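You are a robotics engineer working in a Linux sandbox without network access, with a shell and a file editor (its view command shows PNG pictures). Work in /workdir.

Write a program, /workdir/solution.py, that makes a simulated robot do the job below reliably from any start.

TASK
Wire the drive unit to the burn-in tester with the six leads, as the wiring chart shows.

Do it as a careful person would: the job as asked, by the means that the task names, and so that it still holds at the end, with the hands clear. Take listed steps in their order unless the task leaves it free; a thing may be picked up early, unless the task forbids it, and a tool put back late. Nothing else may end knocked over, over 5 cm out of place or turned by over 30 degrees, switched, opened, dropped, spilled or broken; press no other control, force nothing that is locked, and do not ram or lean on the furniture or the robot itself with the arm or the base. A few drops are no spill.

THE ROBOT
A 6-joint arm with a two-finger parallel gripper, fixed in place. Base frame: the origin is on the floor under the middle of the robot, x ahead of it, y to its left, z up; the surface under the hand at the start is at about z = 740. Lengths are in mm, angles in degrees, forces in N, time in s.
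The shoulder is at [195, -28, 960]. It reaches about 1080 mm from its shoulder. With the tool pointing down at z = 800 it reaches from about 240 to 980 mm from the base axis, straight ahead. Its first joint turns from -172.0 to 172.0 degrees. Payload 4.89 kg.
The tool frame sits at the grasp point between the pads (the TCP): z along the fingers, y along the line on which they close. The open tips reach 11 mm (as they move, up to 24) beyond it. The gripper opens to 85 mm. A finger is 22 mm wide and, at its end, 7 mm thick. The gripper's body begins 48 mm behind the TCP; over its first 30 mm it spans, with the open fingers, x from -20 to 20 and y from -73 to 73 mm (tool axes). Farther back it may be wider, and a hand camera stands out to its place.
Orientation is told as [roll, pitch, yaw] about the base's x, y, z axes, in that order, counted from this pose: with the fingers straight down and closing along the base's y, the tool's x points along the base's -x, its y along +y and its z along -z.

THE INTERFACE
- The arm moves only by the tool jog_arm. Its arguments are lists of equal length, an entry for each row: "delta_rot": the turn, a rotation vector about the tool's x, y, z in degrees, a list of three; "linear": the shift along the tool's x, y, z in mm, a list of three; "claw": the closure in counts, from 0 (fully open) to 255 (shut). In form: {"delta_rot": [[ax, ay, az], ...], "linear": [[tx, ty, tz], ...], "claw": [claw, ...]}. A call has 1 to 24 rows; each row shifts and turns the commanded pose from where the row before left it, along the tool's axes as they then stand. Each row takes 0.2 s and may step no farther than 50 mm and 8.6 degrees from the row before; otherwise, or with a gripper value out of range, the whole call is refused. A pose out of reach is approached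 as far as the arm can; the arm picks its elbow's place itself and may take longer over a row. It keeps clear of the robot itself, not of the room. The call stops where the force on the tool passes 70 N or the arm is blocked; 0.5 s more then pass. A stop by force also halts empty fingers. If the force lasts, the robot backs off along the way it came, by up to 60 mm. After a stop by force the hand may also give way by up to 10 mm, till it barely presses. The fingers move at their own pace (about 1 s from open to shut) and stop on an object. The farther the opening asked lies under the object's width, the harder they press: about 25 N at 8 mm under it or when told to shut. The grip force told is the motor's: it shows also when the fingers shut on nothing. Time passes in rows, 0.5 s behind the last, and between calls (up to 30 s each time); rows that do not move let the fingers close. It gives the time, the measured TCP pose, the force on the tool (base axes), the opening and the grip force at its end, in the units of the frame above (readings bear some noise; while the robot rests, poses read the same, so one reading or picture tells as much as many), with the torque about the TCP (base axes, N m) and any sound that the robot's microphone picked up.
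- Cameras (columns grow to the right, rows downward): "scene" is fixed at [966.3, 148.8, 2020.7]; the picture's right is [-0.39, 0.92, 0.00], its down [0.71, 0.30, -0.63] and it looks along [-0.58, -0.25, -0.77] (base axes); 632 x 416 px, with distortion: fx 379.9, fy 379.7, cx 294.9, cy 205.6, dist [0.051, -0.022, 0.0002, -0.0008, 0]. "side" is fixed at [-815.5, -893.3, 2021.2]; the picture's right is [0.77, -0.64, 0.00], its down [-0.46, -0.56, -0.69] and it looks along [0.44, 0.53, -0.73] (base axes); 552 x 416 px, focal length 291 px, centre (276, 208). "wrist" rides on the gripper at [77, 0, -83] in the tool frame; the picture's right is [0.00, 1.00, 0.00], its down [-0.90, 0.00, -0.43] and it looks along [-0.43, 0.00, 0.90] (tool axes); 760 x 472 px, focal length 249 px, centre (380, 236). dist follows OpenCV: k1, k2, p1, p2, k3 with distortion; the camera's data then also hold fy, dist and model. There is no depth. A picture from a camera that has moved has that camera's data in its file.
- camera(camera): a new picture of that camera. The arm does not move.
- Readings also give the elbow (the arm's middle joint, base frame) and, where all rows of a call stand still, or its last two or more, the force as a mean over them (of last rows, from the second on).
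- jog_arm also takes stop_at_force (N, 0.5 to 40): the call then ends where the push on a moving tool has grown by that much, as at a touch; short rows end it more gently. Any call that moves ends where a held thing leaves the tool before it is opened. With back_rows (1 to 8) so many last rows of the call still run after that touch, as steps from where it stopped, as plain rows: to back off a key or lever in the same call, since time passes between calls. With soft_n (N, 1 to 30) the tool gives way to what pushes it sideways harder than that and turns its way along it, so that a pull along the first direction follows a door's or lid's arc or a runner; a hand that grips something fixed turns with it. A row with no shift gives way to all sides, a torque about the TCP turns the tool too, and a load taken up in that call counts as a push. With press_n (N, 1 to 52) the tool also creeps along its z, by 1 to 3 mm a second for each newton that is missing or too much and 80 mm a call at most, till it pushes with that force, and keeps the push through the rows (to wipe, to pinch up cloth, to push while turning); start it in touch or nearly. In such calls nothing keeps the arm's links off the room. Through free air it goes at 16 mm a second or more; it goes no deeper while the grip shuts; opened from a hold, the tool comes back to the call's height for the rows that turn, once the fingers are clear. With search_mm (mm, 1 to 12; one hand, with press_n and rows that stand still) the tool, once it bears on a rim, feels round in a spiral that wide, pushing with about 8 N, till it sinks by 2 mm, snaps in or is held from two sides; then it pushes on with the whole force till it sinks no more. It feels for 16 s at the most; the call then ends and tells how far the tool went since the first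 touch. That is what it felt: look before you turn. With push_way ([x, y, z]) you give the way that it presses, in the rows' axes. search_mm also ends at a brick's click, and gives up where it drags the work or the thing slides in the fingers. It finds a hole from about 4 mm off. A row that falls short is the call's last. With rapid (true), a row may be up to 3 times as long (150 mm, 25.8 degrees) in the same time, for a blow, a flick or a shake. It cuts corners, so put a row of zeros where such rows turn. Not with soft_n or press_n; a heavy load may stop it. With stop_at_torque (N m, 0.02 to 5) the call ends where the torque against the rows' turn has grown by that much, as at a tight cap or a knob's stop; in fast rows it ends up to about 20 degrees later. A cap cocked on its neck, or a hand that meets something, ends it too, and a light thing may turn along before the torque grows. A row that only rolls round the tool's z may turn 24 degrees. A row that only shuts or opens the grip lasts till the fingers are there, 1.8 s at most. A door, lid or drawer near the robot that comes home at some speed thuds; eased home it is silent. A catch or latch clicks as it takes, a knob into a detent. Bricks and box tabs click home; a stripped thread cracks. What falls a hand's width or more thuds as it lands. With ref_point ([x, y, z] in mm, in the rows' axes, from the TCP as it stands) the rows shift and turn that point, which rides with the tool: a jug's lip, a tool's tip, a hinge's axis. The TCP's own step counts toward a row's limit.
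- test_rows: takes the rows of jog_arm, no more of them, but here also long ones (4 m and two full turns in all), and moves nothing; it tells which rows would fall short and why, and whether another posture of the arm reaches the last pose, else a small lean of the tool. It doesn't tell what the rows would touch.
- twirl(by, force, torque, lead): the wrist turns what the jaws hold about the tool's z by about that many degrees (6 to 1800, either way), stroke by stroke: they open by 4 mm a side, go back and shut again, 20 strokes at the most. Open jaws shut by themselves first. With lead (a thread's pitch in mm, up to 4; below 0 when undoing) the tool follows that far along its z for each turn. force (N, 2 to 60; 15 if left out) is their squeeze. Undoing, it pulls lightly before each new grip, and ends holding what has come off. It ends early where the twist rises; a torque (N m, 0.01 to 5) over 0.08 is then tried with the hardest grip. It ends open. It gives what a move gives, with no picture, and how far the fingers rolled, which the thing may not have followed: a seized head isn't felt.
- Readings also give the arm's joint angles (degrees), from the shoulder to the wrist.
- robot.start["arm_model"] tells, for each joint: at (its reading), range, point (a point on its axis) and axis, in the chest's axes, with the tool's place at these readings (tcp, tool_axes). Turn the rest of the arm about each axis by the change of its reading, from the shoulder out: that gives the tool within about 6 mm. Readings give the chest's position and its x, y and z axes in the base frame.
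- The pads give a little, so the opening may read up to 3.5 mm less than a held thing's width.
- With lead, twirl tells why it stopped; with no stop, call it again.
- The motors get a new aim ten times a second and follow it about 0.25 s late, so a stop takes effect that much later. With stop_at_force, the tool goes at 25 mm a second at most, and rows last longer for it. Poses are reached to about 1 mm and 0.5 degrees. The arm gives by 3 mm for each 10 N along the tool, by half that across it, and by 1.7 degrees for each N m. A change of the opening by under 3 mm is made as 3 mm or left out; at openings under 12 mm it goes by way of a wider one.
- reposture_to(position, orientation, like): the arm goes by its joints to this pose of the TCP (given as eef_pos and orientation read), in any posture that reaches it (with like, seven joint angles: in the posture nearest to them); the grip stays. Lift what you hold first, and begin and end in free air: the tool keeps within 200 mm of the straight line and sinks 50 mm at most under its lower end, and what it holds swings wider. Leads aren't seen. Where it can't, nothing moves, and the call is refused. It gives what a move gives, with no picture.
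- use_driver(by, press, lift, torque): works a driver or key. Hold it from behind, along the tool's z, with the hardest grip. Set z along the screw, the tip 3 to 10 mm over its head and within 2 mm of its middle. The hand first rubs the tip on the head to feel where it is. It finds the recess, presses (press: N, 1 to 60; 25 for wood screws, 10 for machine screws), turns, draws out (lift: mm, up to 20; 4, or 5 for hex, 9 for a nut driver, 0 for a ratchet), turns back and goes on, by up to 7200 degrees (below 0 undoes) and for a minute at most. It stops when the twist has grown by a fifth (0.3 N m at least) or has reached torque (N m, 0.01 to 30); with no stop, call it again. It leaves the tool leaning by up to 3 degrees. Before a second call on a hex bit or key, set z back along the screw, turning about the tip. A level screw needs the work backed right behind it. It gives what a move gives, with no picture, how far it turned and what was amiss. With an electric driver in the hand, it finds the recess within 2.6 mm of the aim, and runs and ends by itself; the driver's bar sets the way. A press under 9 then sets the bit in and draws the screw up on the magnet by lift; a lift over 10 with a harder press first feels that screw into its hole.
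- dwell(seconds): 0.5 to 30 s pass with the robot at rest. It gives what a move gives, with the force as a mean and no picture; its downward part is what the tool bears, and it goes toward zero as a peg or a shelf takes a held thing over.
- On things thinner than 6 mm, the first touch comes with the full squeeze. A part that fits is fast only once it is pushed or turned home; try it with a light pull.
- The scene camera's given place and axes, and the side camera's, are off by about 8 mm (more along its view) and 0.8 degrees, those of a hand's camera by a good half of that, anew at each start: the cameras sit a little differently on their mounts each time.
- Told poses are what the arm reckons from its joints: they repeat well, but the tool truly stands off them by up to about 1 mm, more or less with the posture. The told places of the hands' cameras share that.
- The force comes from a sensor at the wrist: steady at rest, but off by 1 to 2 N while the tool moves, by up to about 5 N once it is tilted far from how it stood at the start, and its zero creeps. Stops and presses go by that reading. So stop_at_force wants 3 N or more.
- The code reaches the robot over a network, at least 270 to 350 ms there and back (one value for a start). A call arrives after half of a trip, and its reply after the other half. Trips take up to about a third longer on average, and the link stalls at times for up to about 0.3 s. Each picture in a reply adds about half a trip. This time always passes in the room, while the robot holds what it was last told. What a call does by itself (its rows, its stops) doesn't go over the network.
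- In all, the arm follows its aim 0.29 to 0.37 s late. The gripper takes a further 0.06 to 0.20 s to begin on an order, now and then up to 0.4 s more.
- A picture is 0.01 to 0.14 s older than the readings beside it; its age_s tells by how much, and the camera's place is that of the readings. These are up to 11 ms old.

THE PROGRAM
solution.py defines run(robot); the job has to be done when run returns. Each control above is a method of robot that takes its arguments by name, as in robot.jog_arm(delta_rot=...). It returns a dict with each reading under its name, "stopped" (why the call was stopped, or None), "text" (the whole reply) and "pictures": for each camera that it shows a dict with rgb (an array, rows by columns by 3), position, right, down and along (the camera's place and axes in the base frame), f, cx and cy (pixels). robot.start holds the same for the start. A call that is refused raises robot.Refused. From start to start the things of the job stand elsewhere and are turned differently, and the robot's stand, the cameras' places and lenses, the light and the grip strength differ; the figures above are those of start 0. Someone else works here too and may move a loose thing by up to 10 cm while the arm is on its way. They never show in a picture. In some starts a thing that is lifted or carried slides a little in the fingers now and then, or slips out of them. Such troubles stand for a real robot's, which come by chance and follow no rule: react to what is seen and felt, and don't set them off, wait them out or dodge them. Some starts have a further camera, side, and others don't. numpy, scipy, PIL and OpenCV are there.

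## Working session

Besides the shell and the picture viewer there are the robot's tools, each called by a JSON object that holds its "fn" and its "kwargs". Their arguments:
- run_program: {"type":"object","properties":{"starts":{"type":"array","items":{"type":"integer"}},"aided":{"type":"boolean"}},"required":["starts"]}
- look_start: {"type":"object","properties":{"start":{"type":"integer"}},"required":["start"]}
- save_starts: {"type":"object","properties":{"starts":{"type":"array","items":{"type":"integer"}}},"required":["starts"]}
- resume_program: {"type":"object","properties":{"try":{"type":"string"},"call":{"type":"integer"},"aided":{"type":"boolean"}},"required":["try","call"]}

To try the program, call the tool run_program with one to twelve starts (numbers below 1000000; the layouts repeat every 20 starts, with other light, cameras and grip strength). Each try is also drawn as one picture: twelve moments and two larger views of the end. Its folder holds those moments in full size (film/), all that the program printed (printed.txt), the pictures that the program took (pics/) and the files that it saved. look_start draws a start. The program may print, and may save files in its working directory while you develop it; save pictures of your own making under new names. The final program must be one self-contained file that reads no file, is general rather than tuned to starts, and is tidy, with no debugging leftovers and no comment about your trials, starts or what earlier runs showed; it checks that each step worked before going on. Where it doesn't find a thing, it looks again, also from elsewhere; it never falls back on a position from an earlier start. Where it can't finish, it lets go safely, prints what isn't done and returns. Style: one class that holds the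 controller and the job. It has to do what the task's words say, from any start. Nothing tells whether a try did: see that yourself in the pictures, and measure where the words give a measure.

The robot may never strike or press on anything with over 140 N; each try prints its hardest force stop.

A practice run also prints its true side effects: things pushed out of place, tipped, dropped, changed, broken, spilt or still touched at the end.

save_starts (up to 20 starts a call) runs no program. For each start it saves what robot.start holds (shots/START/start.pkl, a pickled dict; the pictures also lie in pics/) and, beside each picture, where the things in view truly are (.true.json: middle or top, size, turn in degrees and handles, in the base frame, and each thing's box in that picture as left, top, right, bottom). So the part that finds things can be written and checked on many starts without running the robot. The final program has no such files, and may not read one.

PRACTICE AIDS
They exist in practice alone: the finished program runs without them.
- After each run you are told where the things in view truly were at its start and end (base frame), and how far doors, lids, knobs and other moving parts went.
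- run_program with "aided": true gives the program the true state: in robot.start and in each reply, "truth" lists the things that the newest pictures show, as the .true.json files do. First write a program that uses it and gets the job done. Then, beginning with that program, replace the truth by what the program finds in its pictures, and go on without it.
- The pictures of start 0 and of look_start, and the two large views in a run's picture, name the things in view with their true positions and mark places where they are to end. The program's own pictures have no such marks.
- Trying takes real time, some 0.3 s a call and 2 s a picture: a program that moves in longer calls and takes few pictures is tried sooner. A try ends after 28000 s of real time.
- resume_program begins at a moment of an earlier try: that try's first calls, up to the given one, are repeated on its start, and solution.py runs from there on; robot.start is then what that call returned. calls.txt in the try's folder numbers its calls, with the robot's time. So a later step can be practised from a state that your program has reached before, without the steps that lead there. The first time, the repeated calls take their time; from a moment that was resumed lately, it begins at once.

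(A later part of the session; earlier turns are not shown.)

```bash
cd /workdir; sed -n 420,800p solution.py
```

```text
    def panel_words(self, view, number):
        right, up = np.arange(-17.4, 17.5, 0.2), np.arange(28, 13, -0.2)
        return [self.word(self.panel_image(view, self.units[number], (index - 2.5) * PITCH + right, up))
                for index in range(6)]

    def match_labels(self, pairs, words):
        """For each row of the chart, the socket of a unit with these words that it names. None if that is unsure."""
        sides = [np.array([[self.likeness(pair[side], word) for word in words] for pair in pairs]) for side in (0, 1)]
        scores, rows = max(sides, key=lambda side: side.max(1).sum()), range(6)
        second, best = sorted(itertools.permutations(rows), key=lambda order: scores[rows, order].sum())[-2:]
        sure = scores[rows, best].min() > 0.6 and (scores[rows, best] - scores[rows, second]).sum() > 0.06
        return best if sure else None

    def read_chart(self):
        """Match the chart's labels with those over the sockets, looking again from elsewhere while that is unsure."""
        offset = 0.0
        for up, out, tilt in ((215, 130, 66), (230, 100, 66), (200, 170, 72), (250, 200, 62)):
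            self.move((self.panel_point(self.middle, 0.7 * offset, up, out), self.attitude(self.heading, tilt)))
            rows = self.chart_rows(self.look())
            if rows is None:
                continue
            labels, offset = rows
            columns = [self.match_labels(labels.values(), words) for words in self.words]
            if all(columns):
                self.plan = dict(zip(labels, zip(*columns)))
                return True
        return False

    # ------------------------------------------------------------ leads
    def in_units(self, points, margin=0.0):
        inside = np.zeros(points.shape[:-1], bool)
        for unit in self.units:
            offset = points - self.panel_point(unit, 0, 0, -UNIT_SIZE[1] / 2)
            inside |= (np.abs(offset @ self.way(unit[2] + 90)) < UNIT_SIZE[0] / 2 + margin) \
                & (np.abs(offset @ self.way(unit[2])) < UNIT_SIZE[1] / 2 + margin) \
                & (points[..., 2] < BENCH_Z + UNIT_SIZE[2] + margin)
        return inside

    def lead_masks(self, view):
        """How strongly each pixel shows each lead's colour or metal. Black and white are judged by the bench nearby."""
        rgb = cv2.GaussianBlur(view.rgb, (0, 0), 0.6)
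        masks = self.hues(rgb)
        plain = 1 - np.clip(2 * np.max(list(masks.values()), 0), 0, 1)
        red, green, blue = cv2.split(cv2.blur(rgb, (3, 3)))
        bare = (red < 0.78 * green) & (red > 0.5 * green) & (np.abs(blue - green) < 0.13 * green) & (green > 0.15)
        bare = cv2.erode(bare.astype(np.float32), np.ones((3, 3)))
        total, weight = (cv2.GaussianBlur(image, (0, 0), 5) + 0.05 * cv2.GaussianBlur(image, (0, 0), 20)
                         for image in (bare * green, bare))
        bench = (total + 1e-4 * BENCH_RGB[1]) / (weight + 1e-4)
        shade = rgb / (bench[..., None] * BENCH_RGB / BENCH_RGB[1])
        greyness = cv2.erode(plain, np.ones((3, 3))) * rgb[..., 0] / (rgb[..., 1] + 1e-3)
        light = np.minimum(shade.max(2), 1.0)
        line = light / (cv2.morphologyEx(light, cv2.MORPH_CLOSE, np.ones((7, 7))) + 1e-3)
        masks["black"] = np.maximum(plain * self.ramp(line, 0.85, 0.6),
                                    self.ramp(shade[..., 1], 0.85, 0.45) * self.ramp(greyness, 0.7, 0.8))
        masks["white"] = plain * self.ramp(shade[..., 0], 1.25, 1.85)
        masks["metal"] = self.ramp(greyness, 0.76, 0.88)
        return masks

    @staticmethod
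    def outline(colour, step):
        """Weights on a grid round a plug (ahead of its shoulder, to its left): for it inside, against it outside."""
        kind = KINDS[colour]
        ahead, left = np.meshgrid(np.arange(-50, 18, step) + step / 2, np.abs(np.arange(-11, 11, step) + step / 2))
        half = np.interp(ahead, [-kind.length - 14, -kind.length - 0.1, -kind.length, 0, 0.1],
                         [2, 3.5, kind.width / 2, kind.width / 2, 0])
        weight = np.where(left < half, np.where(left < 2.5, 0.6, 1.0), -0.6 * ((left < half + 4.5) | (ahead > 0)))
        nose = (ahead > 0) & (ahead < kind.nose) & (left < kind.nose_width / 2)
        weight[nose] = {"white": 0.5, "black": 0.0}.get(colour, -0.6)
        return (weight / weight[weight > 0].sum()).astype(np.float32)

    def fit_plug(self, view, plug, reach, turns, step):
        """The best match of a plug's outline near the given pose."""
        kernel, count = self.outline(plug.colour, step), round(reach / step)
        along, across = np.meshgrid((np.arange(-count, kernel.shape[1] + count) + 0.5) * step - 50,
                                    (np.arange(-count, kernel.shape[0] + count) + 0.5) * step - 11)
        fits = []
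        for heading in plug.heading + np.asarray(turns, float):
            forward, sideways = self.way(heading), self.way(heading + 90)
            origin = plug.point + 14 * (forward - self.way(plug.heading))
            points = origin + along[..., None] * forward + across[..., None] * sideways
            patch = self.sample(view, view.masks[plug.colour], points)
            _, score, _, (i, j) = cv2.minMaxLoc(cv2.matchTemplate(patch, kernel, cv2.TM_CCORR))
            fits.append(Plug(plug.colour, origin + step * ((i - count) * forward + (j - count) * sideways),
                             self.bearing(forward), score))
        return max(fits, key=lambda fit: fit.score)

    def along(self, plug, ahead):
        """Points on a plug's axis, so far ahead of its shoulder."""
        return plug.point + np.asarray(ahead, float)[..., None] * self.way(plug.heading)

    def open_sockets(self, colour):
        return [number for number in (0, 1) if (colour, number) not in self.seated]

    def filled(self, colour):
        return [number for number in (0, 1) if (colour, number) in self.seated]

    def socket(self, colour, number, out=0.0):
        return self.panel_point(self.units[number], (self.plan[colour][number] - 2.5) * PITCH, 0, out)

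    def before_panels(self, points):
        return (self.middle[:2] - points[..., :2]) @ self.way(self.heading)[:2]

    def from_edge(self, points):
        """How far points are from the bench's front edge, or from the sides of the area that is worked in."""
        aside = np.abs((points[..., :2] - self.middle[:2]) @ self.way(self.heading + 90)[:2])
        return np.minimum(points @ self.way(self.heading) - self.edge, 580 - aside)

    def in_sight(self, view, colour, points):
        """Which points of the bench are hidden by none of the hand, the units and this lead's seated plug."""
        sight = self.camera(view)[0] - points
        sight /= sight[..., 2:]
        hidden = (self.project(view, points)[..., 1] > CLEAR_ROWS + 25) | (self.from_edge(points) < 8)
        for height in (0, 25, 50, 75, 98):
            hidden |= self.in_units(points + sight * height, 2)
        at_sockets = points + sight * (SOCKET_Z - points[..., 2:])
        for number, out in itertools.product(self.filled(colour), (5, 15, 25, 35)):
            hidden |= np.linalg.norm(at_sockets - self.socket(colour, number, out), axis=-1) < 10
        return ~hidden

    def bench_map(self, view, colour):
        """A grid of points 2 mm apart over the bench, and how strongly each shows this colour."""
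        right, out = np.meshgrid(np.arange(-600.0, 600, 2), np.arange(-150.0, 380, 2))
        points = self.panel_point(self.middle, right, BENCH_Z + KINDS[colour].height / 2 - SOCKET_Z, out)
        return points, self.sample(view, view.masks[colour], points) * self.in_sight(view, colour, points)

    def find_plugs(self, view, colour):
        """The plugs of this colour that lie on the bench, best match first."""
        points, mask = self.bench_map(view, colour)
        blobs = cv2.GaussianBlur(mask, (0, 0), 2.5) - cv2.GaussianBlur(mask, (0, 0), 8)
        fits = []
        for _ in range(10):
            _, peak, _, (i, j) = cv2.minMaxLoc(blobs)
            if peak < 0.15:
                break
            cv2.circle(blobs, (i, j), 10, 0, -1)
            guess = Plug(colour, points[j, i] + 14 * self.way(0.0), 0.0, 0)
            rough = self.fit_plug(view, guess, 10, range(0, 360, 10), 1.0)
            fits.append(self.fit_plug(view, rough, 3, range(-8, 9), 0.5))
        plugs = []
        for fit in sorted(fits, key=lambda fit: -fit.score):
            centre = self.along(fit, -14)
            apart = [np.linalg.norm(centre - self.along(other, np.arange(-28, 8, 4)), axis=1).min() for other in plugs]
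            if fit.score > 0.45 and min(apart, default=99) > 9 and self.in_sight(view, colour, centre):
                plugs.append(fit)
        return plugs[:len(self.open_sockets(colour))]

    def follow(self, view, colour, start, headings, count):
        """Points 6 mm apart along a cable, as far as it shows, and across places where others lie over it."""
        others = np.max([view.masks[other] for other in KINDS if other != colour], 0)
        ridge = cv2.GaussianBlur(np.maximum(view.masks[colour], 0.3 * others), (0, 0), 1.0)
        turns = np.arange(-48, 49, 6.0)
        chains, scores = np.tile(start, (len(headings), 1, 1)), np.zeros(len(headings))
        best, best_score = chains[0], 0.0
        for _ in range(count):
            headings = np.reshape(headings, (-1, 1)) + turns
            ends = chains[:, -1:] + 6 * self.way(headings)
            evidence = sum(self.sample(view, ridge, ends - back * self.way(headings) - 3 * UP) for back in (0, 3)) / 2
            passed = (np.linalg.norm(ends[:, :, None] - chains[:, None, :-3], axis=3) < 6).any(2)
            evidence = np.minimum(evidence, np.where(passed, 0.15, 1.0)) * self.in_sight(view, colour, ends)
            scores = (scores[:, None] + evidence - 0.35 - (turns / 75) ** 2).ravel()
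            ends, headings, ranking = ends.reshape(-1, 3), headings.ravel(), np.argsort(-scores)[:600]
            cells = np.round(np.c_[ends[ranking, :2] / 2, headings[ranking] / 15])
            keep = ranking[np.sort(np.unique(cells, axis=0, return_index=True)[1])[:80]]
            chains = np.concatenate([chains[keep // len(turns)], ends[keep, None]], 1)
            headings, scores = headings[keep], scores[keep]
            if scores[0] > best_score:
                best, best_score = chains[0], scores[0]
        return best

    def trace(self, view, plug, count):
        """Points 6 mm apart along a plug and its cable, from the shoulder on."""
        body = self.along(plug, -np.arange(0, 42, 6))
        return np.r_[body[:-1], self.follow(view, plug.colour, body[-1], [plug.heading + 180], count - len(body))]

    def stretch(self, view, colour):
        """Points 6 mm apart along the best seen stretch of a cable, from end to end. None if no cable shows."""
        points, mask = self.bench_map(view, colour)
        count, labels, stats, _ = cv2.connectedComponentsWithStats((mask > 0.6).astype(np.uint8))
        if count < 2 or stats[1:, 4].max() < 30:
            return None
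        piece = points[labels == 1 + stats[1:, 4].argmax()]
        seed = piece[np.linalg.norm(piece - piece.mean(0), axis=1).argmin()]
        half = self.follow(view, colour, seed, np.arange(0, 360, 30.0), 80)
        if len(half) < 6:
            return None
        chain = np.r_[half[:-4:-1], self.follow(view, colour, half[-4], [self.bearing(half[-5] - half[-3])], 82)]
        return chain if len(chain) > 8 else None

    def hidden_plug(self, view, colour, found):
        """Where a plug that does not show must be: beyond that end of its cable which leads to no known plug."""
        chain = self.stretch(view, colour)
        if chain is None:
            return None
        known = [plug.point for plug in found] + [self.socket(colour, number, 30) for number in self.filled(colour)]
        from_known = [min((np.linalg.norm(chain[end] - point) for point in known), default=0) for end in (0, -1)]
        if (from_known[0], self.from_edge(chain[-1])) > (from_known[1], self.from_edge(chain[0])):
            chain = chain[::-1]
        heading, unseen = self.bearing(chain[-1] - chain[-5]), 36
        if self.from_edge(chain[-1]) < 50 and self.from_edge(chain[-1]) < self.from_edge(chain[-5]):
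            unseen = np.clip(LEAD_LENGTH - 20 - min(from_known) - 6 * len(chain), 36, 170)
        return Plug(colour, chain[-2] + unseen * self.way(heading), heading, 0.0)

    def bridge(self, view, plug):
        """Like trace, for a cable that is lost in a bundle: it goes straight on to the stretch that shows best."""
        chain = self.stretch(view, plug.colour)
        if chain is None:
            return []
        body = self.along(plug, -np.arange(0, 42, 6))
        ends = [self.socket(plug.colour, number, 40) for number in self.filled(plug.colour)]
        costs = [np.linalg.norm(chain[end] - body[-1]) - sum(np.linalg.norm(chain[end] - point) for point in ends)
                 for end in (0, -1)]
        if costs[0] > costs[1]:
            chain = chain[::-1]
        chain = chain[np.linalg.norm(chain[:16] - body[-1], axis=1).argmin():]
        gap = np.linspace(body[-1], chain[0], 2 + int(np.linalg.norm(chain[0] - body[-1]) / 6))
        return np.r_[body[:-1], gap[:-1], chain][:64]

    def pixels_across(self, view, point, width):
        return max(round(width * view.f / ((point - view.told) @ view.axes[:, 2])), 1)

    def paint(self, view, image, points, width):
        pixels = np.round(self.project(view, points) * 8).astype(np.int32)
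        cv2.polylines(image, [pixels], False, 1, self.pixels_across(view, points[0], width), shift=3)

    def obstacles(self, view, plug, chain):
        """A picture of all that is not bare bench, but for this plug and this stretch of its cable."""
        kind, own = KINDS[plug.colour], np.zeros(view.rgb.shape[:2], np.uint8)
        self.paint(view, own, self.along(plug, [kind.nose - 4, -kind.length]), kind.width + 5)
        self.paint(view, own, chain, 11)
        taken = np.zeros(own.shape, np.float32)
        for name, mask in view.masks.items():
            taken[(mask > 0.55) & ((own == 0) | (name not in (plug.colour, "black", "white", "metal")))] = 1
        return cv2.morphologyEx(taken, cv2.MORPH_OPEN, np.ones((2, 2)))

    @staticmethod
    def body_mask(view, colour):
        """A colour's mask with the gloss of black and the shade of white filled in."""
        return np.maximum(view.masks[colour], view.masks["metal"] * (colour in ("black", "white")))

    def clutter(self, view, taken, grips, headings, length, width):
        """The area of obstacles in rectangles round these grip points."""
        grid = np.meshgrid(np.arange(-length / 2, length / 2 + 1, 2), np.arange(-width / 2, width / 2 + 1, 2))
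        ahead, left = (a.reshape(-1, 1) for a in grid)
        headings = np.reshape(headings, (-1, 1))
        points = np.reshape(grips, (-1, 1, 3)) + ahead * self.way(headings) + left * self.way(headings + 90)
        return 4 * self.sample(view, taken, points, 1.0).sum(1)

    def grasp_pose(self, grip, heading, floor=BENCH_Z):
        """The tool's pose with the fingers' ends round this point, their lowest corner at this height."""
        rot = self.attitude(heading, TILT)
        return np.r_[grip[:2], floor + 11 * np.sin(np.radians(TILT))] - FINGER_END * rot[:, 2], rot

    def hand_fits(self, grip, heading):
        """Whether the wrist can turn so far, and the nearly shut hand stays clear of the units and their plugs."""
        pos, rot = self.grasp_pose(grip, heading)
        plugs = np.reshape([self.socket(*seat, out) for seat in self.seated for out in (8, 22, 36)], (-1, 3))
        return self.wrist_turns(grip, heading) and not self.in_units(pos + HAND @ rot.T, 3).any() \
            and not np.all(np.abs((plugs - pos) @ rot[:, :2]) < (19, 31), axis=1).any()

    def crowding(self, view, plug, taken):
        """The area of what is in the fingers' way at this plug."""
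        kind = KINDS[plug.colour]
        return self.clutter(view, taken, self.along(plug, -kind.grip), plug.heading, 24, kind.width + 24)[0]

    def tall_things(self, view, plug, taken):
        """Those obstacles round this plug that are more than a cable lying on the bench."""
        size = self.pixels_across(view, plug.point, 10)
        tall = cv2.morphologyEx(taken, cv2.MORPH_OPEN, cv2.getStructuringElement(cv2.MORPH_ELLIPSE, (size, size)))
        for other in itertools.chain(*self.loose.values()):
            if other.score and np.linalg.norm(self.along(other, -14) - self.along(plug, -14)) > 8:
                kind = KINDS[other.colour]
                self.paint(view, tall, self.along(other, [kind.nose - 2, -kind.length]), 5)
        return tall

    def can_take(self, view, plug, taken):
        """Whether the fingers can get at this plug. They can hold a flat plug from above the cables beside it."""
        grip = self.along(plug, -KINDS[plug.colour].grip)
        if KINDS[plug.colour] is DATA and self.before_panels(grip) > 110:
            taken = self.tall_things(view, plug, taken)
        covered = (self.body_mask(view, plug.colour) < 0.3).astype(np.float32)
        area = self.crowding(view, plug, taken) \
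            + self.clutter(view, covered, self.along(plug, -15), plug.heading, 20, 6)[0]
        return area < 16 + (2 + self.setbacks[plug.colour]) ** 2 and self.hand_fits(grip, plug.heading)

    def wired_mask(self, view, colour):
        """A picture of the other leads that are plugged in."""
        wired = np.zeros(view.teal.shape, np.float32)
        for other in {name for name, _ in self.seated} - {colour}:
            wired[view.masks[other] > 0.55] = 1
        return wired

    def poor_place(self, view, taken, grips, headings):
        """How poor each of these places is for a plug to lie in."""
        crowded = sum(self.clutter(view, taken, grips, headings, 26 + extra, 38 + extra) / (20 + 5 * extra)
                      for extra in (0, 14, 28))
        return crowded + np.maximum(90 - self.before_panels(grips), 0) / 4 \
            + np.maximum(100 - self.from_edge(grips), 0) / 5 + np.maximum(np.abs(headings - self.heading) - 75, 0) / 20

    def slack(self, colour, points, used):
        """How much cable is left over between these points and the lead's seated plug, if it has one."""
        spans = [np.linalg.norm(points - self.socket(colour, number, 42), axis=-1) for number in self.filled(colour)]
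        return LEAD_LENGTH - 42 - used - (spans[0] if spans else np.zeros(len(points)))

    def seat_gap(self, view, colour, number):
        """How far the plug stands out of this socket, seen from above. None if the socket holds no plug."""
        kind = KINDS[colour]
        out, left = np.meshgrid(np.arange(0, 64, 0.25), np.arange(-10, 10.1, 0.5))
        points = self.socket(colour, number, out) + left[..., None] * self.way(self.units[number][2] + 90)
        widths = 0.5 * self.sample(view, self.body_mask(view, colour), points).sum(0)

        def width(first, last):
            return widths[round(4 * first):round(4 * last)].mean()

        rear = max(np.arange(kind.length - 5, kind.length + kind.nose + 2, 0.25),
                   key=lambda out: width(out - 10, out) - width(out, out + 10))
        if width(rear - 20, rear) < 0.75 * kind.width or width(rear, rear + 10) > 0.8 * width(rear - 20, rear):
            return None
        return rear - kind.length + 0.4 * (colour == "black")  # a dark body looks a little shorter than it is

    # ------------------------------------------------------------ handling
    def grip(self, gap):
        self.set_gap(gap)
        self.move(rest=2)

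    def holds(self, colour):
        return abs(self.opening - KINDS[colour].width) < 1.5

    def pull_limit(self, colour):
        """How hard a lead may be pulled by its plug: gently at first, and more firmly after setbacks."""
        return min(6 + self.setbacks[colour], 16)

    def let_go(self, back=0.0):
        """Open the fingers and rise, going back by this vector. Where a cable clings to them, give way to it."""
        self.grip(max(self.opening + 6, 15))
        for attempt in range(6):
            off_panel = -self.way(self.heading) * (self.before_panels(self.pos) < 70)
            clear = self.pos + 30 * UP + 3 * off_panel + back
            above = np.r_[clear[:2], max(TRAVEL_Z, clear[2])] + 12 * off_panel
            if self.ease((clear, None), (above, None)):
                return
            self.grip(40 if attempt < 3 else 85)
            self.ease((self.pos + 30 * self.pull * [1, 1, 0] / (np.linalg.norm(self.pull[:2]) + 0.1), None))
            back = 0.0

    def lower(self, pos, rot, height):
        """Lower the fingers till they are so high over the bench, or touch. Gives the height that they reach."""
        if self.move((pos + 12 * UP, rot), step=10, stop_at_force=6):
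            self.move((pos + (height or -4) * UP, None), step=1.5, stop_at_force=3.5)
        return self.pos[2] - pos[2]

    def pick(self, plug, height):
        """Take a plug by its body, the fingers so high over the bench. Gives its tip in the camera's frame, or None.

        A plug that is held too high, or a flat one that is not held by its sides, is laid down anew instead.
        """
        kind = KINDS[plug.colour]
        self.set_gap(kind.width + 8)
        pos, rot = self.grasp_pose(self.along(plug, -kind.grip), plug.heading)
        if not self.move((np.r_[pos[:2], TRAVEL_Z], rot), (pos + 25 * UP, rot)):
            return None
        view = self.look_at_leads()
        seen = self.fit_plug(view, plug, 12, range(-6, 7), 0.5)
        left = (self.along(seen, -kind.grip) - view.told) @ view.axes[:, 0]
        ahead = (seen.point - plug.point) @ self.way(plug.heading)
        if seen.score < 0.55 * plug.score or abs(left) > 4.5 or not -4 < ahead < 11.5:
            return None
        reached = self.lower(np.r_[self.pos[:2], pos[2]] + left * view.axes[:, 0], rot, height)
        self.grip(0)
        view = self.look()
        rolled = kind is DATA and kind.height - 1 < self.opening < kind.width + 4 and not self.holds(plug.colour)
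        if rolled and self.filled(plug.colour):
            self.straighten(plug, self.random.choice((-55, 0, 55)))
        elif rolled:
            self.lay_down(plug, self.random.choice((-55, 55)))
        elif self.holds(plug.colour) and reached > height + 1.6:
            self.lay_down(plug)
        elif self.holds(plug.colour):
            return (self.along(plug, kind.nose) - view.told) @ view.axes * [0, 1, 1]
        return None
```

```bash
cd /workdir; sed -n 800,1146p solution.py
```

```text
        return None

    def carry(self, view, plug, taken, goal, rot):
        """Carry the held plug to this pose of the tool, clear of the panels. True if it got there in the fingers.

        It is first pulled from under what lies over its nose, and goes high where it has a wired lead to climb.
        """
        kind = KINDS[plug.colour]
        nose_covered = self.clutter(view, taken, self.along(plug, kind.nose / 2 - 2), plug.heading, kind.nose + 4, 26)
        wired = cv2.dilate(self.wired_mask(view, plug.colour) * taken, np.ones((9, 9)))
        under_lead = self.sample(view, wired, self.trace(view, plug, 30)[None]).max() > 0.5
        start = self.pos - 24 * (nose_covered[0] > 20) * self.way(plug.heading) + 6 * UP
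        lifted = np.r_[start[:2], self.pos[2] + (110 if under_lead or self.misses[plug.colour] else 56)]
        clear = lifted - max(85 - self.before_panels(start), 0) * self.way(self.heading)
        over = np.r_[goal[:2] + 0.1 * (clear - goal)[:2], clear[2]]
        return self.ease((start, None), (lifted, None), (clear, None), (over, rot), (goal, rot),
                         limit=self.pull_limit(plug.colour)) and self.holds(plug.colour)

    def lift_to(self, *legs):
        """Draw the held plug back from where it is, lift it and go through the legs. True if it got to the end."""
        away = self.pos - 22 * self.way(self.bearing(-self.rot[:, 0])) + 4 * UP
        return self.ease((away, None), (np.r_[away[:2], max(away[2], legs[0][0][2])], None), *legs)

    def put_down(self, roll):
        """Lower the held plug to the bench. With a roll, keep it just above, leaning so as to tip over when let go."""
        if roll:
            body, rot = self.pos + 18 * self.rot[:, 2], self.attitude(self.bearing(-self.rot[:, 0]), TILT, roll)
            self.move((np.r_[body[:2], BENCH_Z + 28] - 18 * rot[:, 2], rot))
        else:
            self.move((np.r_[self.pos[:2], BENCH_Z + FINGER_END - 1], None), step=3, stop_at_force=3.5)

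    def lay_down(self, plug, roll=0.0):
        """Put the held plug down on a free spot near where it lay."""
        right, out = (a.ravel() for a in np.meshgrid(np.arange(-400.0, 400, 12), np.arange(130.0, 290, 12)))
        spots = self.panel_point(self.middle, right, BENCH_Z + 6 - SOCKET_Z, out)
        others = [mask > 0.55 for name, mask in self.overview.masks.items() if name != plug.colour]
        cost = self.poor_place(self.overview, np.max(others, 0).astype(np.float32), spots, self.heading) \
            + np.linalg.norm(spots - plug.point, axis=1) / 40 \
            + np.maximum(120 - self.slack(plug.colour, spots, 42), 0) / 4
        pos, rot = self.grasp_pose(spots[cost.argmin()], self.heading)
        arrived = self.lift_to((pos + 56 * UP, rot), (pos + 15 * UP, rot))
        self.put_down(roll if arrived else 0.0)

    def straighten(self, plug, roll):
        """Pull the held plug's cable gently taut, so that its twist runs out, and put the plug down."""
        number = self.filled(plug.colour)[0]
        heading = self.heading + self.random.uniform(110, 120) * (2 * number - 1)
        way, facing_units = self.way(heading), self.attitude(self.heading, TILT)
        pos, rot = self.grasp_pose(self.socket(plug.colour, number, 42) + (LEAD_LENGTH - 45) * way, heading)
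        arrived = self.lift_to((pos - 170 * way + 56 * UP, facing_units), (pos - 90 * way + 40 * UP, rot))
        if arrived:
            self.ease((pos + 35 * UP, rot), limit=4.5, step=1.5)
        self.put_down(roll if arrived else 0.0)
        self.misses[plug.colour] = 0

    def in_socket(self, number):
        """Whether the socket holds the gripped plug against a little push to either side."""
        middle, sideways = self.pos, self.way(self.units[number][2] + 90)
        held = [not self.move((middle + shift * sideways, None), step=1.5, stop_at_force=4) for shift in (6, -6)]
        self.move((middle, None))
        return all(held)

    def insert(self, colour, number, touch):
        """Push the held plug in, feeling for the hole and rocking it where it sticks. True if the socket holds it."""
        inward = self.way(self.units[number][2])
        press = dict(press_n=22, push_way=(self.rot.T @ inward).tolist())
        self.snapped = False
        self.move((touch - 7 * inward, None), step=3)
        self.move((self.pos + (KINDS[colour].nose + 20) * inward, None), step=2, stop_at_force=20)
        if self.holds(colour) and not self.snapped and (self.pos - touch) @ inward < 4:
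            self.move(rest=4, search_mm=8, **press)
        for height in (0, -3, 3, 0):
            if self.snapped or not self.holds(colour) or (self.pos - touch) @ inward < 2.5:
                break
            self.move((np.r_[self.pos[:2], touch[2] + height], None), step=0.6, rest=2, **press)
        return self.snapped or (self.holds(colour) and (self.pos - touch) @ inward > 6 and self.in_socket(number))

    def plug_in(self, view, plug, taken, number):
        """Take the plug and push it into its socket of this unit. True if it snapped home."""
        colour, kind = plug.colour, KINDS[plug.colour]
        tip = self.pick(plug, OVER_CABLES if kind is DATA and self.crowding(view, plug, taken) > 8 else 0.0)
        if tip is None:
            return False
        socket, inward = self.socket(colour, number), self.way(self.units[number][2])
        rot = self.attitude(self.units[number][2], TILT)
        front = socket - 10 * inward - rot @ (self.rot.T @ (self.along(plug, kind.nose) - self.pos) * [1, 0, 1])
        arrived = self.carry(view, plug, taken, front - 45 * inward + 22 * UP, rot)
        if arrived and self.ease((front - 3 * inward + 18 * UP, rot), (front, rot), limit=self.pull_limit(colour) + 2):
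            view = self.look()
            touch = self.pos + socket - (view.told + view.axes @ tip)
            if self.insert(colour, number, touch):
                return self.snapped and (self.pos - touch) @ inward > kind.nose - 3
        if self.opening > 3:
            self.lay_down(plug)
        return False

    def push_home(self, colour, number, gap):
        """Grip a plug that stands this far out of its socket, and push it home."""
        kind, heading = KINDS[colour], self.units[number][2]
        pos, rot = self.grasp_pose(self.socket(colour, number, gap + kind.grip), heading, SOCKET_Z - 8)
        self.set_gap(kind.width + 9)
        self.move((np.r_[pos[:2], TRAVEL_Z + 15] - 15 * self.way(heading), rot), (pos + 30 * UP, rot))
        self.move((pos, rot), step=4, stop_at_force=6)
        self.grip(0)
        if self.holds(colour):
            self.move((self.pos + (gap + 22) * self.way(heading), None), step=2, stop_at_force=30)
        self.grip(kind.width + 6)
        self.move((self.pos - 4 * self.way(heading), None))
        self.let_go()

    def trailing(self, joints, ways):
        """How a cable with these joints trails, 10 mm by 10 mm, as its first is pulled along each of the ways."""
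        links = np.linalg.norm(np.diff(joints, axis=0), axis=1)
        rope = np.repeat(joints[:, None], len(ways), 1)
        for _ in range(22):
            rope = rope.copy()
            rope[0] += 10 * ways
            for k, link in enumerate(links):
                vector = rope[k + 1] - rope[k]
                rope[k + 1] = rope[k] + vector * link / np.linalg.norm(vector, axis=1, keepdims=True)
            yield rope

    def draws(self, view, plug, chain):
        """The ways to pinch a plug's cable and pull it so that the plug trails to a free spot, each with its cost."""
        if len(chain) < 11:
            return
        taken = self.obstacles(view, plug, chain)
        snags = taken * (0.1 + 0.9 * self.wired_mask(view, plug.colour))
        seated_ends = [self.socket(plug.colour, number, 42) for number in self.filled(plug.colour)]
        directions = np.arange(0, 360, 15.0)
        ways = self.way(directions)
        for index in range(8 if plug.score else 16, len(chain) - 2, 2):
            pinch, heading = chain[index], self.bearing(chain[index - 2] - chain[index + 2])
            if abs(heading - self.heading) > 100:
                heading -= np.sign(heading - self.heading) * 180
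            shown = self.sample(view, view.masks[plug.colour], chain[None, index - 1:index + 2] - 3 * UP).min()
            if shown < 0.3 or not self.hand_fits(pinch, heading):
                continue
            effort = index / 12 + max(index - 22, 0) / 6 + max(20 - self.from_edge(pinch), 0) \
                + self.clutter(view, taken, pinch, heading, 26, 32)[0] / 5 \
                + self.clutter(view, snags, pinch, heading, 44, 48)[0] / 30 \
                + 15 * sum(np.linalg.norm(pinch - tried) < 15 for tried in self.pinches) \
                + 20 * sum(np.linalg.norm(pinch - end) < 90 for end in seated_ends)
            joints = chain[np.round(np.linspace(index, 2, 1 + round((index - 2) / 4))).astype(int)]
            for rope in self.trailing(joints, ways):
                hand, tail = rope[0], rope[-1]
                effort = effort + 0.15 + self.clutter(view, snags, hand + 11 * ways, directions, 8, 28) / 10
                headings = self.bearing(tail - rope[-2])
                turn = (self.bearing(rope[1] - hand) - self.bearing(joints[1] - joints[0]) + 180) % 360 - 180
                cost = effort + self.poor_place(view, taken, tail - 7 * self.way(headings), headings) \
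                    + np.maximum(30 - self.slack(plug.colour, hand, 6 * index), 0) \
                    + np.maximum(90 - self.before_panels(hand), 0) + np.maximum(75 - self.from_edge(hand), 0) / 5
                cost[(ways @ (joints[1] - joints[0]) > 0) | (np.linalg.norm(tail - joints[-1], axis=1) < 20)
                     | (self.before_panels(hand) < 50) | (self.from_edge(hand) < 40)
                     | ~self.wrist_turns(hand, heading + turn)] = np.inf
                best = cost.argmin()
                if np.isfinite(cost[best]):
                    yield Draw(cost[best], pinch, heading, hand[best], heading + turn[best])

    def draw_out(self, plug):
        """Pull a plug that the fingers cannot get at into the open by its cable."""
        view = self.look_down(self.along(plug, -70) - 45 * self.way(self.heading), 310)
        options = list(self.draws(view, plug, self.trace(view, plug, 52)))
        if all(option.cost > 20 for option in options):
            options += self.draws(view, plug, self.bridge(view, plug))
        draw = min(options, key=lambda option: option.cost, default=None)
        if draw is None:
            return
        self.pinches.append(draw.pinch)
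        self.set_gap(15)
        pos, rot = self.grasp_pose(draw.pinch, draw.heading)
        if self.move((np.r_[pos[:2], TRAVEL_Z], rot), (pos + 45 * UP, rot)):
            self.lower(pos, rot, 0.0)
            self.grip(0)
            if 1 < self.opening < 6:
                pos, rot = self.grasp_pose(draw.end, draw.end_heading)
                self.ease((self.pos + 14 * UP, None), (pos + 15 * UP, rot), (pos + 4 * UP, rot),
                          limit=min(5 + self.setbacks[plug.colour] / 3, 9), step=3.5)
        way_back = (draw.pinch - self.pos) * [1, 1, 0]
        self.let_go(way_back * 20 / max(np.linalg.norm(way_back), 20))

    # ------------------------------------------------------------ the job
    def arc_distance(self, colour, points):
        """How near this lead, once wired, will come to the points."""
        left, right = (self.socket(colour, number, 45) for number in (0, 1))
        sag = np.sqrt(max((LEAD_LENGTH - 90) ** 2 - np.sum((right - left) ** 2), 0)) / 2
        apex = (left + right) / 2 - sag * self.way(self.heading)
        arc = np.r_[np.linspace(self.socket(colour, 0), left, 5), np.linspace(left, apex, 25),
                    np.linspace(apex, right, 25), np.linspace(right, self.socket(colour, 1), 5)]
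        return cdist(arc[:, :2], points[:, :2]).min()

    def choose_lead(self, view):
        """The lead to work on: one that is begun, or else the first in the order that buries the others least.

        A stubborn lead waits for its next turn.
        """
        patience = min(self.setbacks[colour] // 8 for colour in self.loose)
        plugs = {colour: pair for colour, pair in self.loose.items() if self.setbacks[colour] // 8 == patience}
        if self.current in plugs:
            return self.current
        for colour, pair in plugs.items():
            if len(pair) == 1:
                return colour
        cables = {colour: np.concatenate([self.trace(view, plug, 44) for plug in plugs[colour]]) for colour in plugs}
        wired = [colour for colour in self.plan if not self.open_sockets(colour)]
        covers, crowds, crosses, tangled = {}, {}, {}, {}
        for a, b in itertools.product(self.plan, plugs):
            crosses[a, b] = self.arc_distance(a, cables[b]) < 15
            if a in plugs:
                tangled[a, b] = cdist(cables[a], cables[b]).min() < 5
                distances = np.array([self.arc_distance(a, self.along(plug, [-19])) for plug in plugs[b]])
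                covers[a, b] = np.exp(-(distances / 30) ** 2)
                crowds[a, b] = np.array([min(self.crowding(view, plug, view.masks[a]) / 60, 1) for plug in plugs[b]])

        def trouble(order):
            total = 0.0
            for i, b in enumerate(order):
                earlier, later = list(order[:i]), order[i + 1:]
                hindrance = np.zeros(2) + sum(covers[a, b] for a in earlier) + sum(crowds[a, b] for a in later)
                dragged = any(tangled[a, b] for a in earlier)
                depth = dragged + sum(dragged or crosses[a, b] for a in wired + earlier)
                total += np.sum(hindrance ** 0.8) + 0.15 * depth ** 2 - 0.02 * i * (self.plan[b][1] - self.plan[b][0])
                total += 0.7 * (dragged and KINDS[b] is DATA)  # wound round a wired lead, a flat plug may not lie flat
            return total

        return min(itertools.permutations(plugs), key=trouble)[0]

    def choose_plug(self, view, colour):
        """The plug to take and its unit. Its cable should not cross the other plug; a free, near plug goes first."""
        pair = self.loose[colour]
        if len(pair) == 1:
            return pair[0], self.open_sockets(colour)[0]
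        facing = sum(self.way(plug.heading) for plug in pair) + 0.5 * self.way(self.heading)
        pair = sorted(pair, key=lambda plug: np.cross(plug.point, facing)[2])

        def rank(number):
            plug, socket = pair[number], self.socket(colour, number)
            room = (socket - pair[1 - number].point) @ self.way(self.heading + 90 - 180 * number)
            free = self.can_take(view, plug, self.obstacles(view, plug, self.trace(view, plug, 11)))
            askew = self.misses[colour] > 0 and plug.score < pair[1 - number].score
            return room < 0 and self.setbacks[colour] < 2, not free, askew, room < 60, abs(room)

        number = min((0, 1), key=rank)
        return pair[number], number

    def find_loose_plugs(self):
        """The plugs on the bench by colour. Where none shows, look from other places."""
        self.set_gap(85)
        plugs = {}
        for right, out in ((0, 160), (0, 260), (-220, 170), (220, 170)):
            self.overview = self.look_down(self.panel_point(self.middle, right, 0, out), 345)
            for colour in filter(self.open_sockets, self.plan):
                found = self.find_plugs(self.overview, colour)
                if len(found) < len(self.open_sockets(colour)):
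                    found += filter(None, [self.hidden_plug(self.overview, colour, found)])
                if found:
                    plugs[colour] = found
            if plugs:
                break
        return plugs

    def work_on(self, plug, number):
        """Plug this plug in, or else bring it to where it can be taken. True if it snapped home."""
        colour = plug.colour
        view = self.look_down(plug.point, 225)
        reach = 25 if plug.score else 70
        near = [seen for seen in self.find_plugs(view, colour) if np.linalg.norm(seen.point - plug.point) < reach]
        plug = min(near, key=lambda seen: np.linalg.norm(seen.point - plug.point), default=plug)
        taken = self.obstacles(view, plug, self.trace(view, plug, 11))
        if near and self.misses[colour] < 2 and self.can_take(view, plug, taken):
            home = self.plug_in(view, plug, taken, number)
            self.misses[colour] += 1
            self.let_go()
            return home
        self.misses[colour] = min(self.misses[colour], 1)
        self.draw_out(plug)
        return False

    def seat_gaps(self, number):
        """Look at this unit from above. Gives how far each plug in it stands out."""
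        self.set_gap(85)
        view = self.look_down(self.panel_point(self.units[number], 0, 0, 5), 235)
        gaps = {colour: self.seat_gap(view, colour, number) for colour in self.plan}
        gaps = {colour: gap for colour, gap in gaps.items() if gap is not None}
        home = np.clip(np.median(list(gaps.values()) or 0), 0.25, 1.75)
        return {colour: gap - home for colour, gap in gaps.items()}

    def inspect(self, number):
        """Push home the plugs that stand out of this unit, and note which then sit home. True if any was pushed."""
        gaps = self.seat_gaps(number)
        proud = [colour for colour, gap in gaps.items() if gap > 0.8]
        for colour in proud:
            self.push_home(colour, number, gaps[colour])
        if proud:
            gaps = self.seat_gaps(number)
        self.seated -= {(colour, number) for colour in self.plan}
        self.seated |= {(colour, number) for colour, gap in gaps.items() if gap < 1.9}
        return bool(proud)

    def wire(self):
        """Seat plug after plug. Both units are inspected after any setback and at the end."""
        for _ in range(MOST_STEPS):
            self.loose = self.find_loose_plugs()
            smooth = False
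            if self.loose:
                colour = self.current = self.choose_lead(self.overview)
                plug, number = self.choose_plug(self.overview, colour)
                smooth = self.work_on(plug, number)
                self.setbacks[colour] += 1
                if smooth:
                    self.seated.add((colour, number))
                    self.setbacks[colour] = self.misses[colour] = 0
                    self.pinches.clear()
            if not smooth or len(self.seated) == 12:
                self.inspect(0)
                if self.inspect(1):
                    self.inspect(0)
            if len(self.seated) == 12:
                return

    def finish(self):
        """Let go of whatever is held, take the hand clear and tell what is left undone."""
        if not self.plan:
            print("Nothing is wired: the bench, the units or the wiring chart could not be made out.")
            return
        if self.claw == 255:
            self.move((np.r_[self.pos[:2], BENCH_Z + FINGER_END], None), step=5, stop_at_force=4)
        if self.claw == 255 or self.pos[2] < TRAVEL_Z - 20:
            self.let_go()
        self.move((self.panel_point(self.middle, 0, 270, 150), self.attitude(self.heading)))
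        for colour in self.plan:
            for number in self.open_sockets(colour):
                print(f"Not done: the {colour} lead is not home in the {('left', 'right')[number]} unit.")
        if len(self.seated) == 12:
            print("All six leads are wired as the chart shows.")

    def do_job(self):
        try:
            if self.face_bench() and self.survey() and self.read_chart():
                self.wire()
        except Exception as error:
            print(f"The job was broken off: {error!r}")
        self.finish()


def run(robot):
    Wiring(robot).do_job()
```

View /workdir/pics/t2.png

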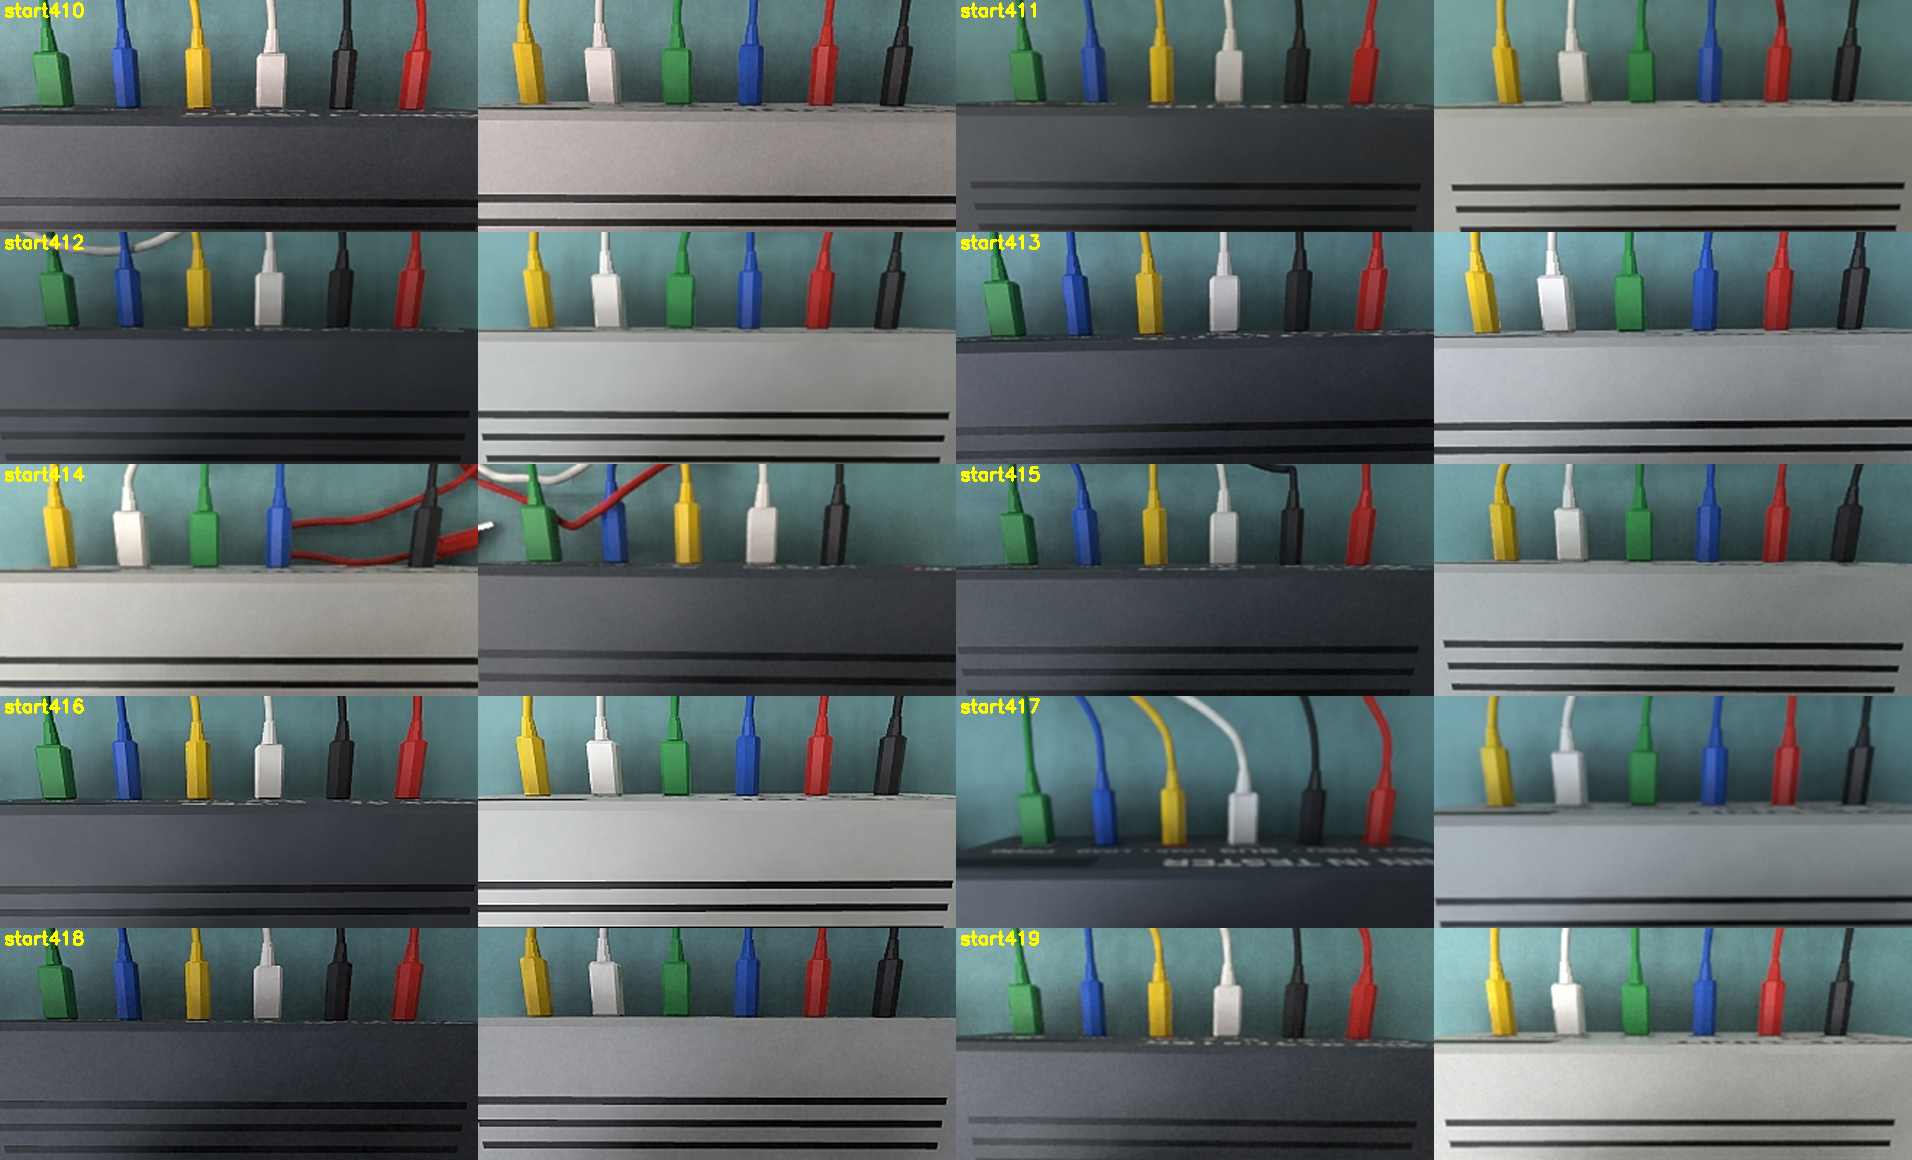

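```bash
cd /workdir/dev; cat t26.py; ls ../runs/038_start414 | head; ls ../runs/038_start414/pics | wc -l; ls ../runs/038_start414/pics | tail -12; wc -l ../runs/038_start414/calls.txt; cat mkexp.py; cat build.py
```

```text
from util import *
import itertools
def pics(run):
    fs=sorted(glob.glob(f'/workdir/runs/{run}/pics/*wrist.json'),key=lambda s:int(s.split('/')[-1].split('_')[0]))
    return {int(f.split('/')[-1].split('_')[0]):f for f in fs}
def pic(f):
    d=json.load(open(f)); d['rgb']=cv2.imread(f[:-4]+'png')[...,::-1].copy(); return d
def restore(run):
    P=pics(run); ks=sorted(P); w=J.Wiring(NS(start=ST)); w.note=lambda *a:None; w.heading=-45.
    ks=[k for k in ks if k>0]
    v=w.make_view(pic(P[ks[0]])); assert w.find_units(v); w.sight_sockets(v)
    for k in ks[1:6]: w.sight_sockets(w.make_view(pic(P[k]))); w.calibrate()
    w.heading=w.middle[2]; w.edge=float(w.middle[:2]@w.way(w.heading)[:2]-352)
    w.plan={'red': (0, 1), 'yellow': (3, 5), 'green': (5, 3), 'blue': (4, 2), 'black': (1, 0), 'white': (2, 4)}
    def view(k):
        v=w.make_view(pic(P[k])); v.masks=w.lead_masks(v); return v
    return w,view,ks
if __name__=='__main__':
    w,view,ks=restore('038_start414'); print(w.eye,w.units)
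    w.seated={(c,n) for c in w.plan for n in (0,1) if c!='red'}
    ims=[]
    for k in (1004,1212,1663):
        ov=view(k); f=w.find_plugs(ov,'red'); h=w.hidden_plug(ov,'red',f) if len(f)<2 else None
        print(k,f,h); w.loose={'red':f+([h] if h else [])}
        print(' chosen',w.choose_plug(ov,'red'))
        v=view(k+4); im=u8(v.rgb).copy()
        for p in w.loose['red']:
            t=w.trace(v,p,52); b=w.bridge(v,p)
            print('  ',w.before_panels(p.point),len(t),len(b),len(list(w.draws(v,p,t))),len(list(w.draws(v,p,b))))
            for q in w.project(v,t): cv2.circle(im,tuple(np.round(q).astype(int)),1,(255,0,255),-1)
        ims.append(cv2.resize(im[100:330,200:560],None,fx=1.8,fy=1.8))
    R,O=np.meshgrid(np.arange(-260,260,.8),np.arange(-20,200,.8)); v=view(1006)
    o=u8(w.sample(v,v.rgb,w.panel_point(w.middle,R,-36,O)))
    o=cv2.resize(o,(1944,int(1944*o.shape[0]/o.shape[1])))
    save('t1.png',np.vstack([grid(ims,3),o]))
calls.txt
film
film.png
pics
printed.txt
solution.py
1572
978_wrist.json
978_wrist.png
989_wrist.json
989_wrist.png
991_wrist.json
991_wrist.png
993_wrist.json
993_wrist.png
995_wrist.json
995_wrist.png
998_wrist.json
998_wrist.png
2092 ../runs/038_start414/calls.txt
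# mkexp.py run picindex expfile : solution.py that restores the state of that run and calls experiment(w)
from util import *
w,D=load(sys.argv[1]); L=D['log'][int(sys.argv[2])]
import subprocess; subprocess.run(['python3','build.py','dev'])
s=open('/workdir/solution.py').read()
s=s[:s.rindex('def run(robot)')]+open(sys.argv[3]).read()+f'''
def run(robot):
    st=dict(robot.start); st['arm_model']={ST['arm_model']!r}; robot.start=st
    w=Dev(robot)
    w.eye=np.array({w.eye.tolist()}); w.units=list(np.array({np.array(w.units).tolist()})); w.heading=w.middle[2]
    w.edge=float(w.middle[:2]@w.way(w.heading)[:2]-352); w.plan={D['plan']!r}; w.seated={L['seated']!r}
    w.note('resumed')
    try:
        experiment(w); print(len(w.seated),'seated')
    except Exception: traceback.print_exc()
    finally:
        open('notes.txt','w').write('\\n'.join(w.notes)+'\\n')
        pickle.dump(dict(log=w.log,eye=w.eye,units=w.units,plan=w.plan),open('log.pkl','wb'))
'''
open('/workdir/solution.py','w').write(s); print('call',L['call'],'t',L['t'])
# build.py [dev]: write ../solution.py
import sys,ast
src=open('/workdir/dev/job.py').read()
if 'dev' in sys.argv: out=src+open('/workdir/dev/tail.py').read()
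else:
    out=''.join(l for l in src.splitlines(True) if 'self.note(' not in l and '# dev' not in l)
    out+='\n\ndef run(robot):\n    Wiring(robot).do_job()\n'
    tree=ast.parse(out)
    for f in ast.walk(tree):
        if isinstance(f,ast.FunctionDef):
            st={n.id for n in ast.walk(f) if isinstance(n,ast.Name) and isinstance(n.ctx,ast.Store)}|{a.arg for a in f.args.args}
            ld={n.id for n in ast.walk(f) if isinstance(n,ast.Name) and isinstance(n.ctx,ast.Load)}
            if st-ld-{'_','self'}: print('unused',f.name,st-ld-{'_','self'})
            if out.count(f.name)<2: print('never called',f.name)
    for n in tree.body:
        if isinstance(n,ast.Assign) and out.count(n.targets[0].id)<2: print('unused const',n.targets[0].id)
    for i,l in enumerate(out.split('\n')):
        if len(l)>120 or l!=l.rstrip(): print('long',i+1,len(l))
open('/workdir/solution.py','w').write(out); print(len(out.split('\n')),'lines')
```

```bash
cd /workdir/dev; sed -i 's/for k in (1004,1212,1663):/for k in (1004,1212,ks[-3]):/; s/v=view(k+4); im/v=view(ks[min(ks.index(k)+2,len(ks)-1)]); im/' t26.py; python3 t26.py; sed -n 960,1020p ../runs/038_start414/calls.txt | cut -c1-150
```

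```text
[-0.72  0.04  5.5   0.15 -0.33 -0.47] [array([ 581.85, -447.77,  -44.99,  780.02]), array([ 377.23, -652.83,  -44.96,  779.89])]
1004 [Plug(colour='red', point=array([ 464.41, -543.  ,  745.95]), heading=np.float64(61.999999999999986), score=0.8252192735671997), Plug(colour='red', point=array([ 531.94, -403.7 ,  745.95]), heading=np.float64(104.99999999999999), score=0.5612139701843262)] None
 chosen (Plug(colour='red', point=array([ 531.94, -403.7 ,  745.95]), heading=np.float64(104.99999999999999), score=0.5612139701843262), 1)
   15.858085192258324 52 64 0 0
   66.55101967405282 52 64 0 0
1212 [Plug(colour='red', point=array([ 463.75, -542.67,  745.95]), heading=np.float64(62.999999999999986), score=0.8277145624160767), Plug(colour='red', point=array([ 532.07, -404.18,  745.95]), heading=np.float64(104.99999999999999), score=0.5724596381187439)] None
 chosen (Plug(colour='red', point=array([ 532.07, -404.18,  745.95]), heading=np.float64(104.99999999999999), score=0.5724596381187439), 1)
   16.56412400538045 52 64 0 0
   66.11811352964764 52 64 0 0
2159 [Plug(colour='red', point=array([ 466.1 , -540.57,  745.95]), heading=np.float64(58.999999999999986), score=0.7572532296180725), Plug(colour='red', point=array([ 527.04, -404.37,  745.95]), heading=np.float64(-202.0), score=0.49050062894821167)] None
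 chosen (Plug(colour='red', point=array([ 527.04, -404.37,  745.95]), heading=np.float64(-202.0), score=0.49050062894821167), 1)
   16.378769990258963 52 64 0 0
   69.54490256728904 7 64 0 0
960 2047.7 s jog_arm
961 2048.0 s camera
962 2050.7 s jog_arm
963 2051.0 s camera
964 2053.3 s jog_arm
965 2053.7 s camera
966 2056.2 s jog_arm
967 2056.5 s camera
968 2058.9 s jog_arm
969 2059.3 s camera
970 2061.9 s jog_arm
971 2062.2 s camera
972 2064.9 s jog_arm
973 2065.2 s camera
974 2067.8 s jog_arm
975 2068.1 s camera
976 2070.8 s jog_arm
977 2071.1 s camera
978 2074.2 s jog_arm
979 2074.6 s camera
980 2077.3 s jog_arm
981 2077.6 s camera
982 2080.2 s jog_arm
983 2080.5 s camera
984 2082.7 s jog_arm
985 2085.1 s jog_arm
986 2087.1 s jog_arm
987 2089.2 s jog_arm
988 2090.8 s jog_arm
989 2091.9 s jog_arm
990 2093.4 s jog_arm
991 2095.6 s jog_arm
992 2098.8 s jog_arm
993 2100.3 s jog_arm
994 2100.6 s camera
995 2103.3 s jog_arm
996 2103.6 s camera
997 2106.0 s jog_arm
998 2106.3 s camera
999 2109.8 s jog_arm
1000 2110.1 s camera
1001 2113.2 s jog_arm
1002 2113.6 s camera
1003 2117.1 s jog_arm
1004 2117.4 s camera
1005 2120.1 s jog_arm
1006 2120.4 s camera
1007 2122.8 s jog_arm
1008 2123.1 s camera
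1009 2125.8 s jog_arm
1010 2126.1 s camera
1011 2128.3 s jog_arm
1012 2128.7 s camera
1013 2131.2 s jog_arm
1014 2131.6 s camera
1015 2134.3 s jog_arm
1016 2134.6 s camera
1017 2137.0 s jog_arm
1018 2137.3 s camera
1019 2139.9 s jog_arm
1020 2140.2 s camera
```

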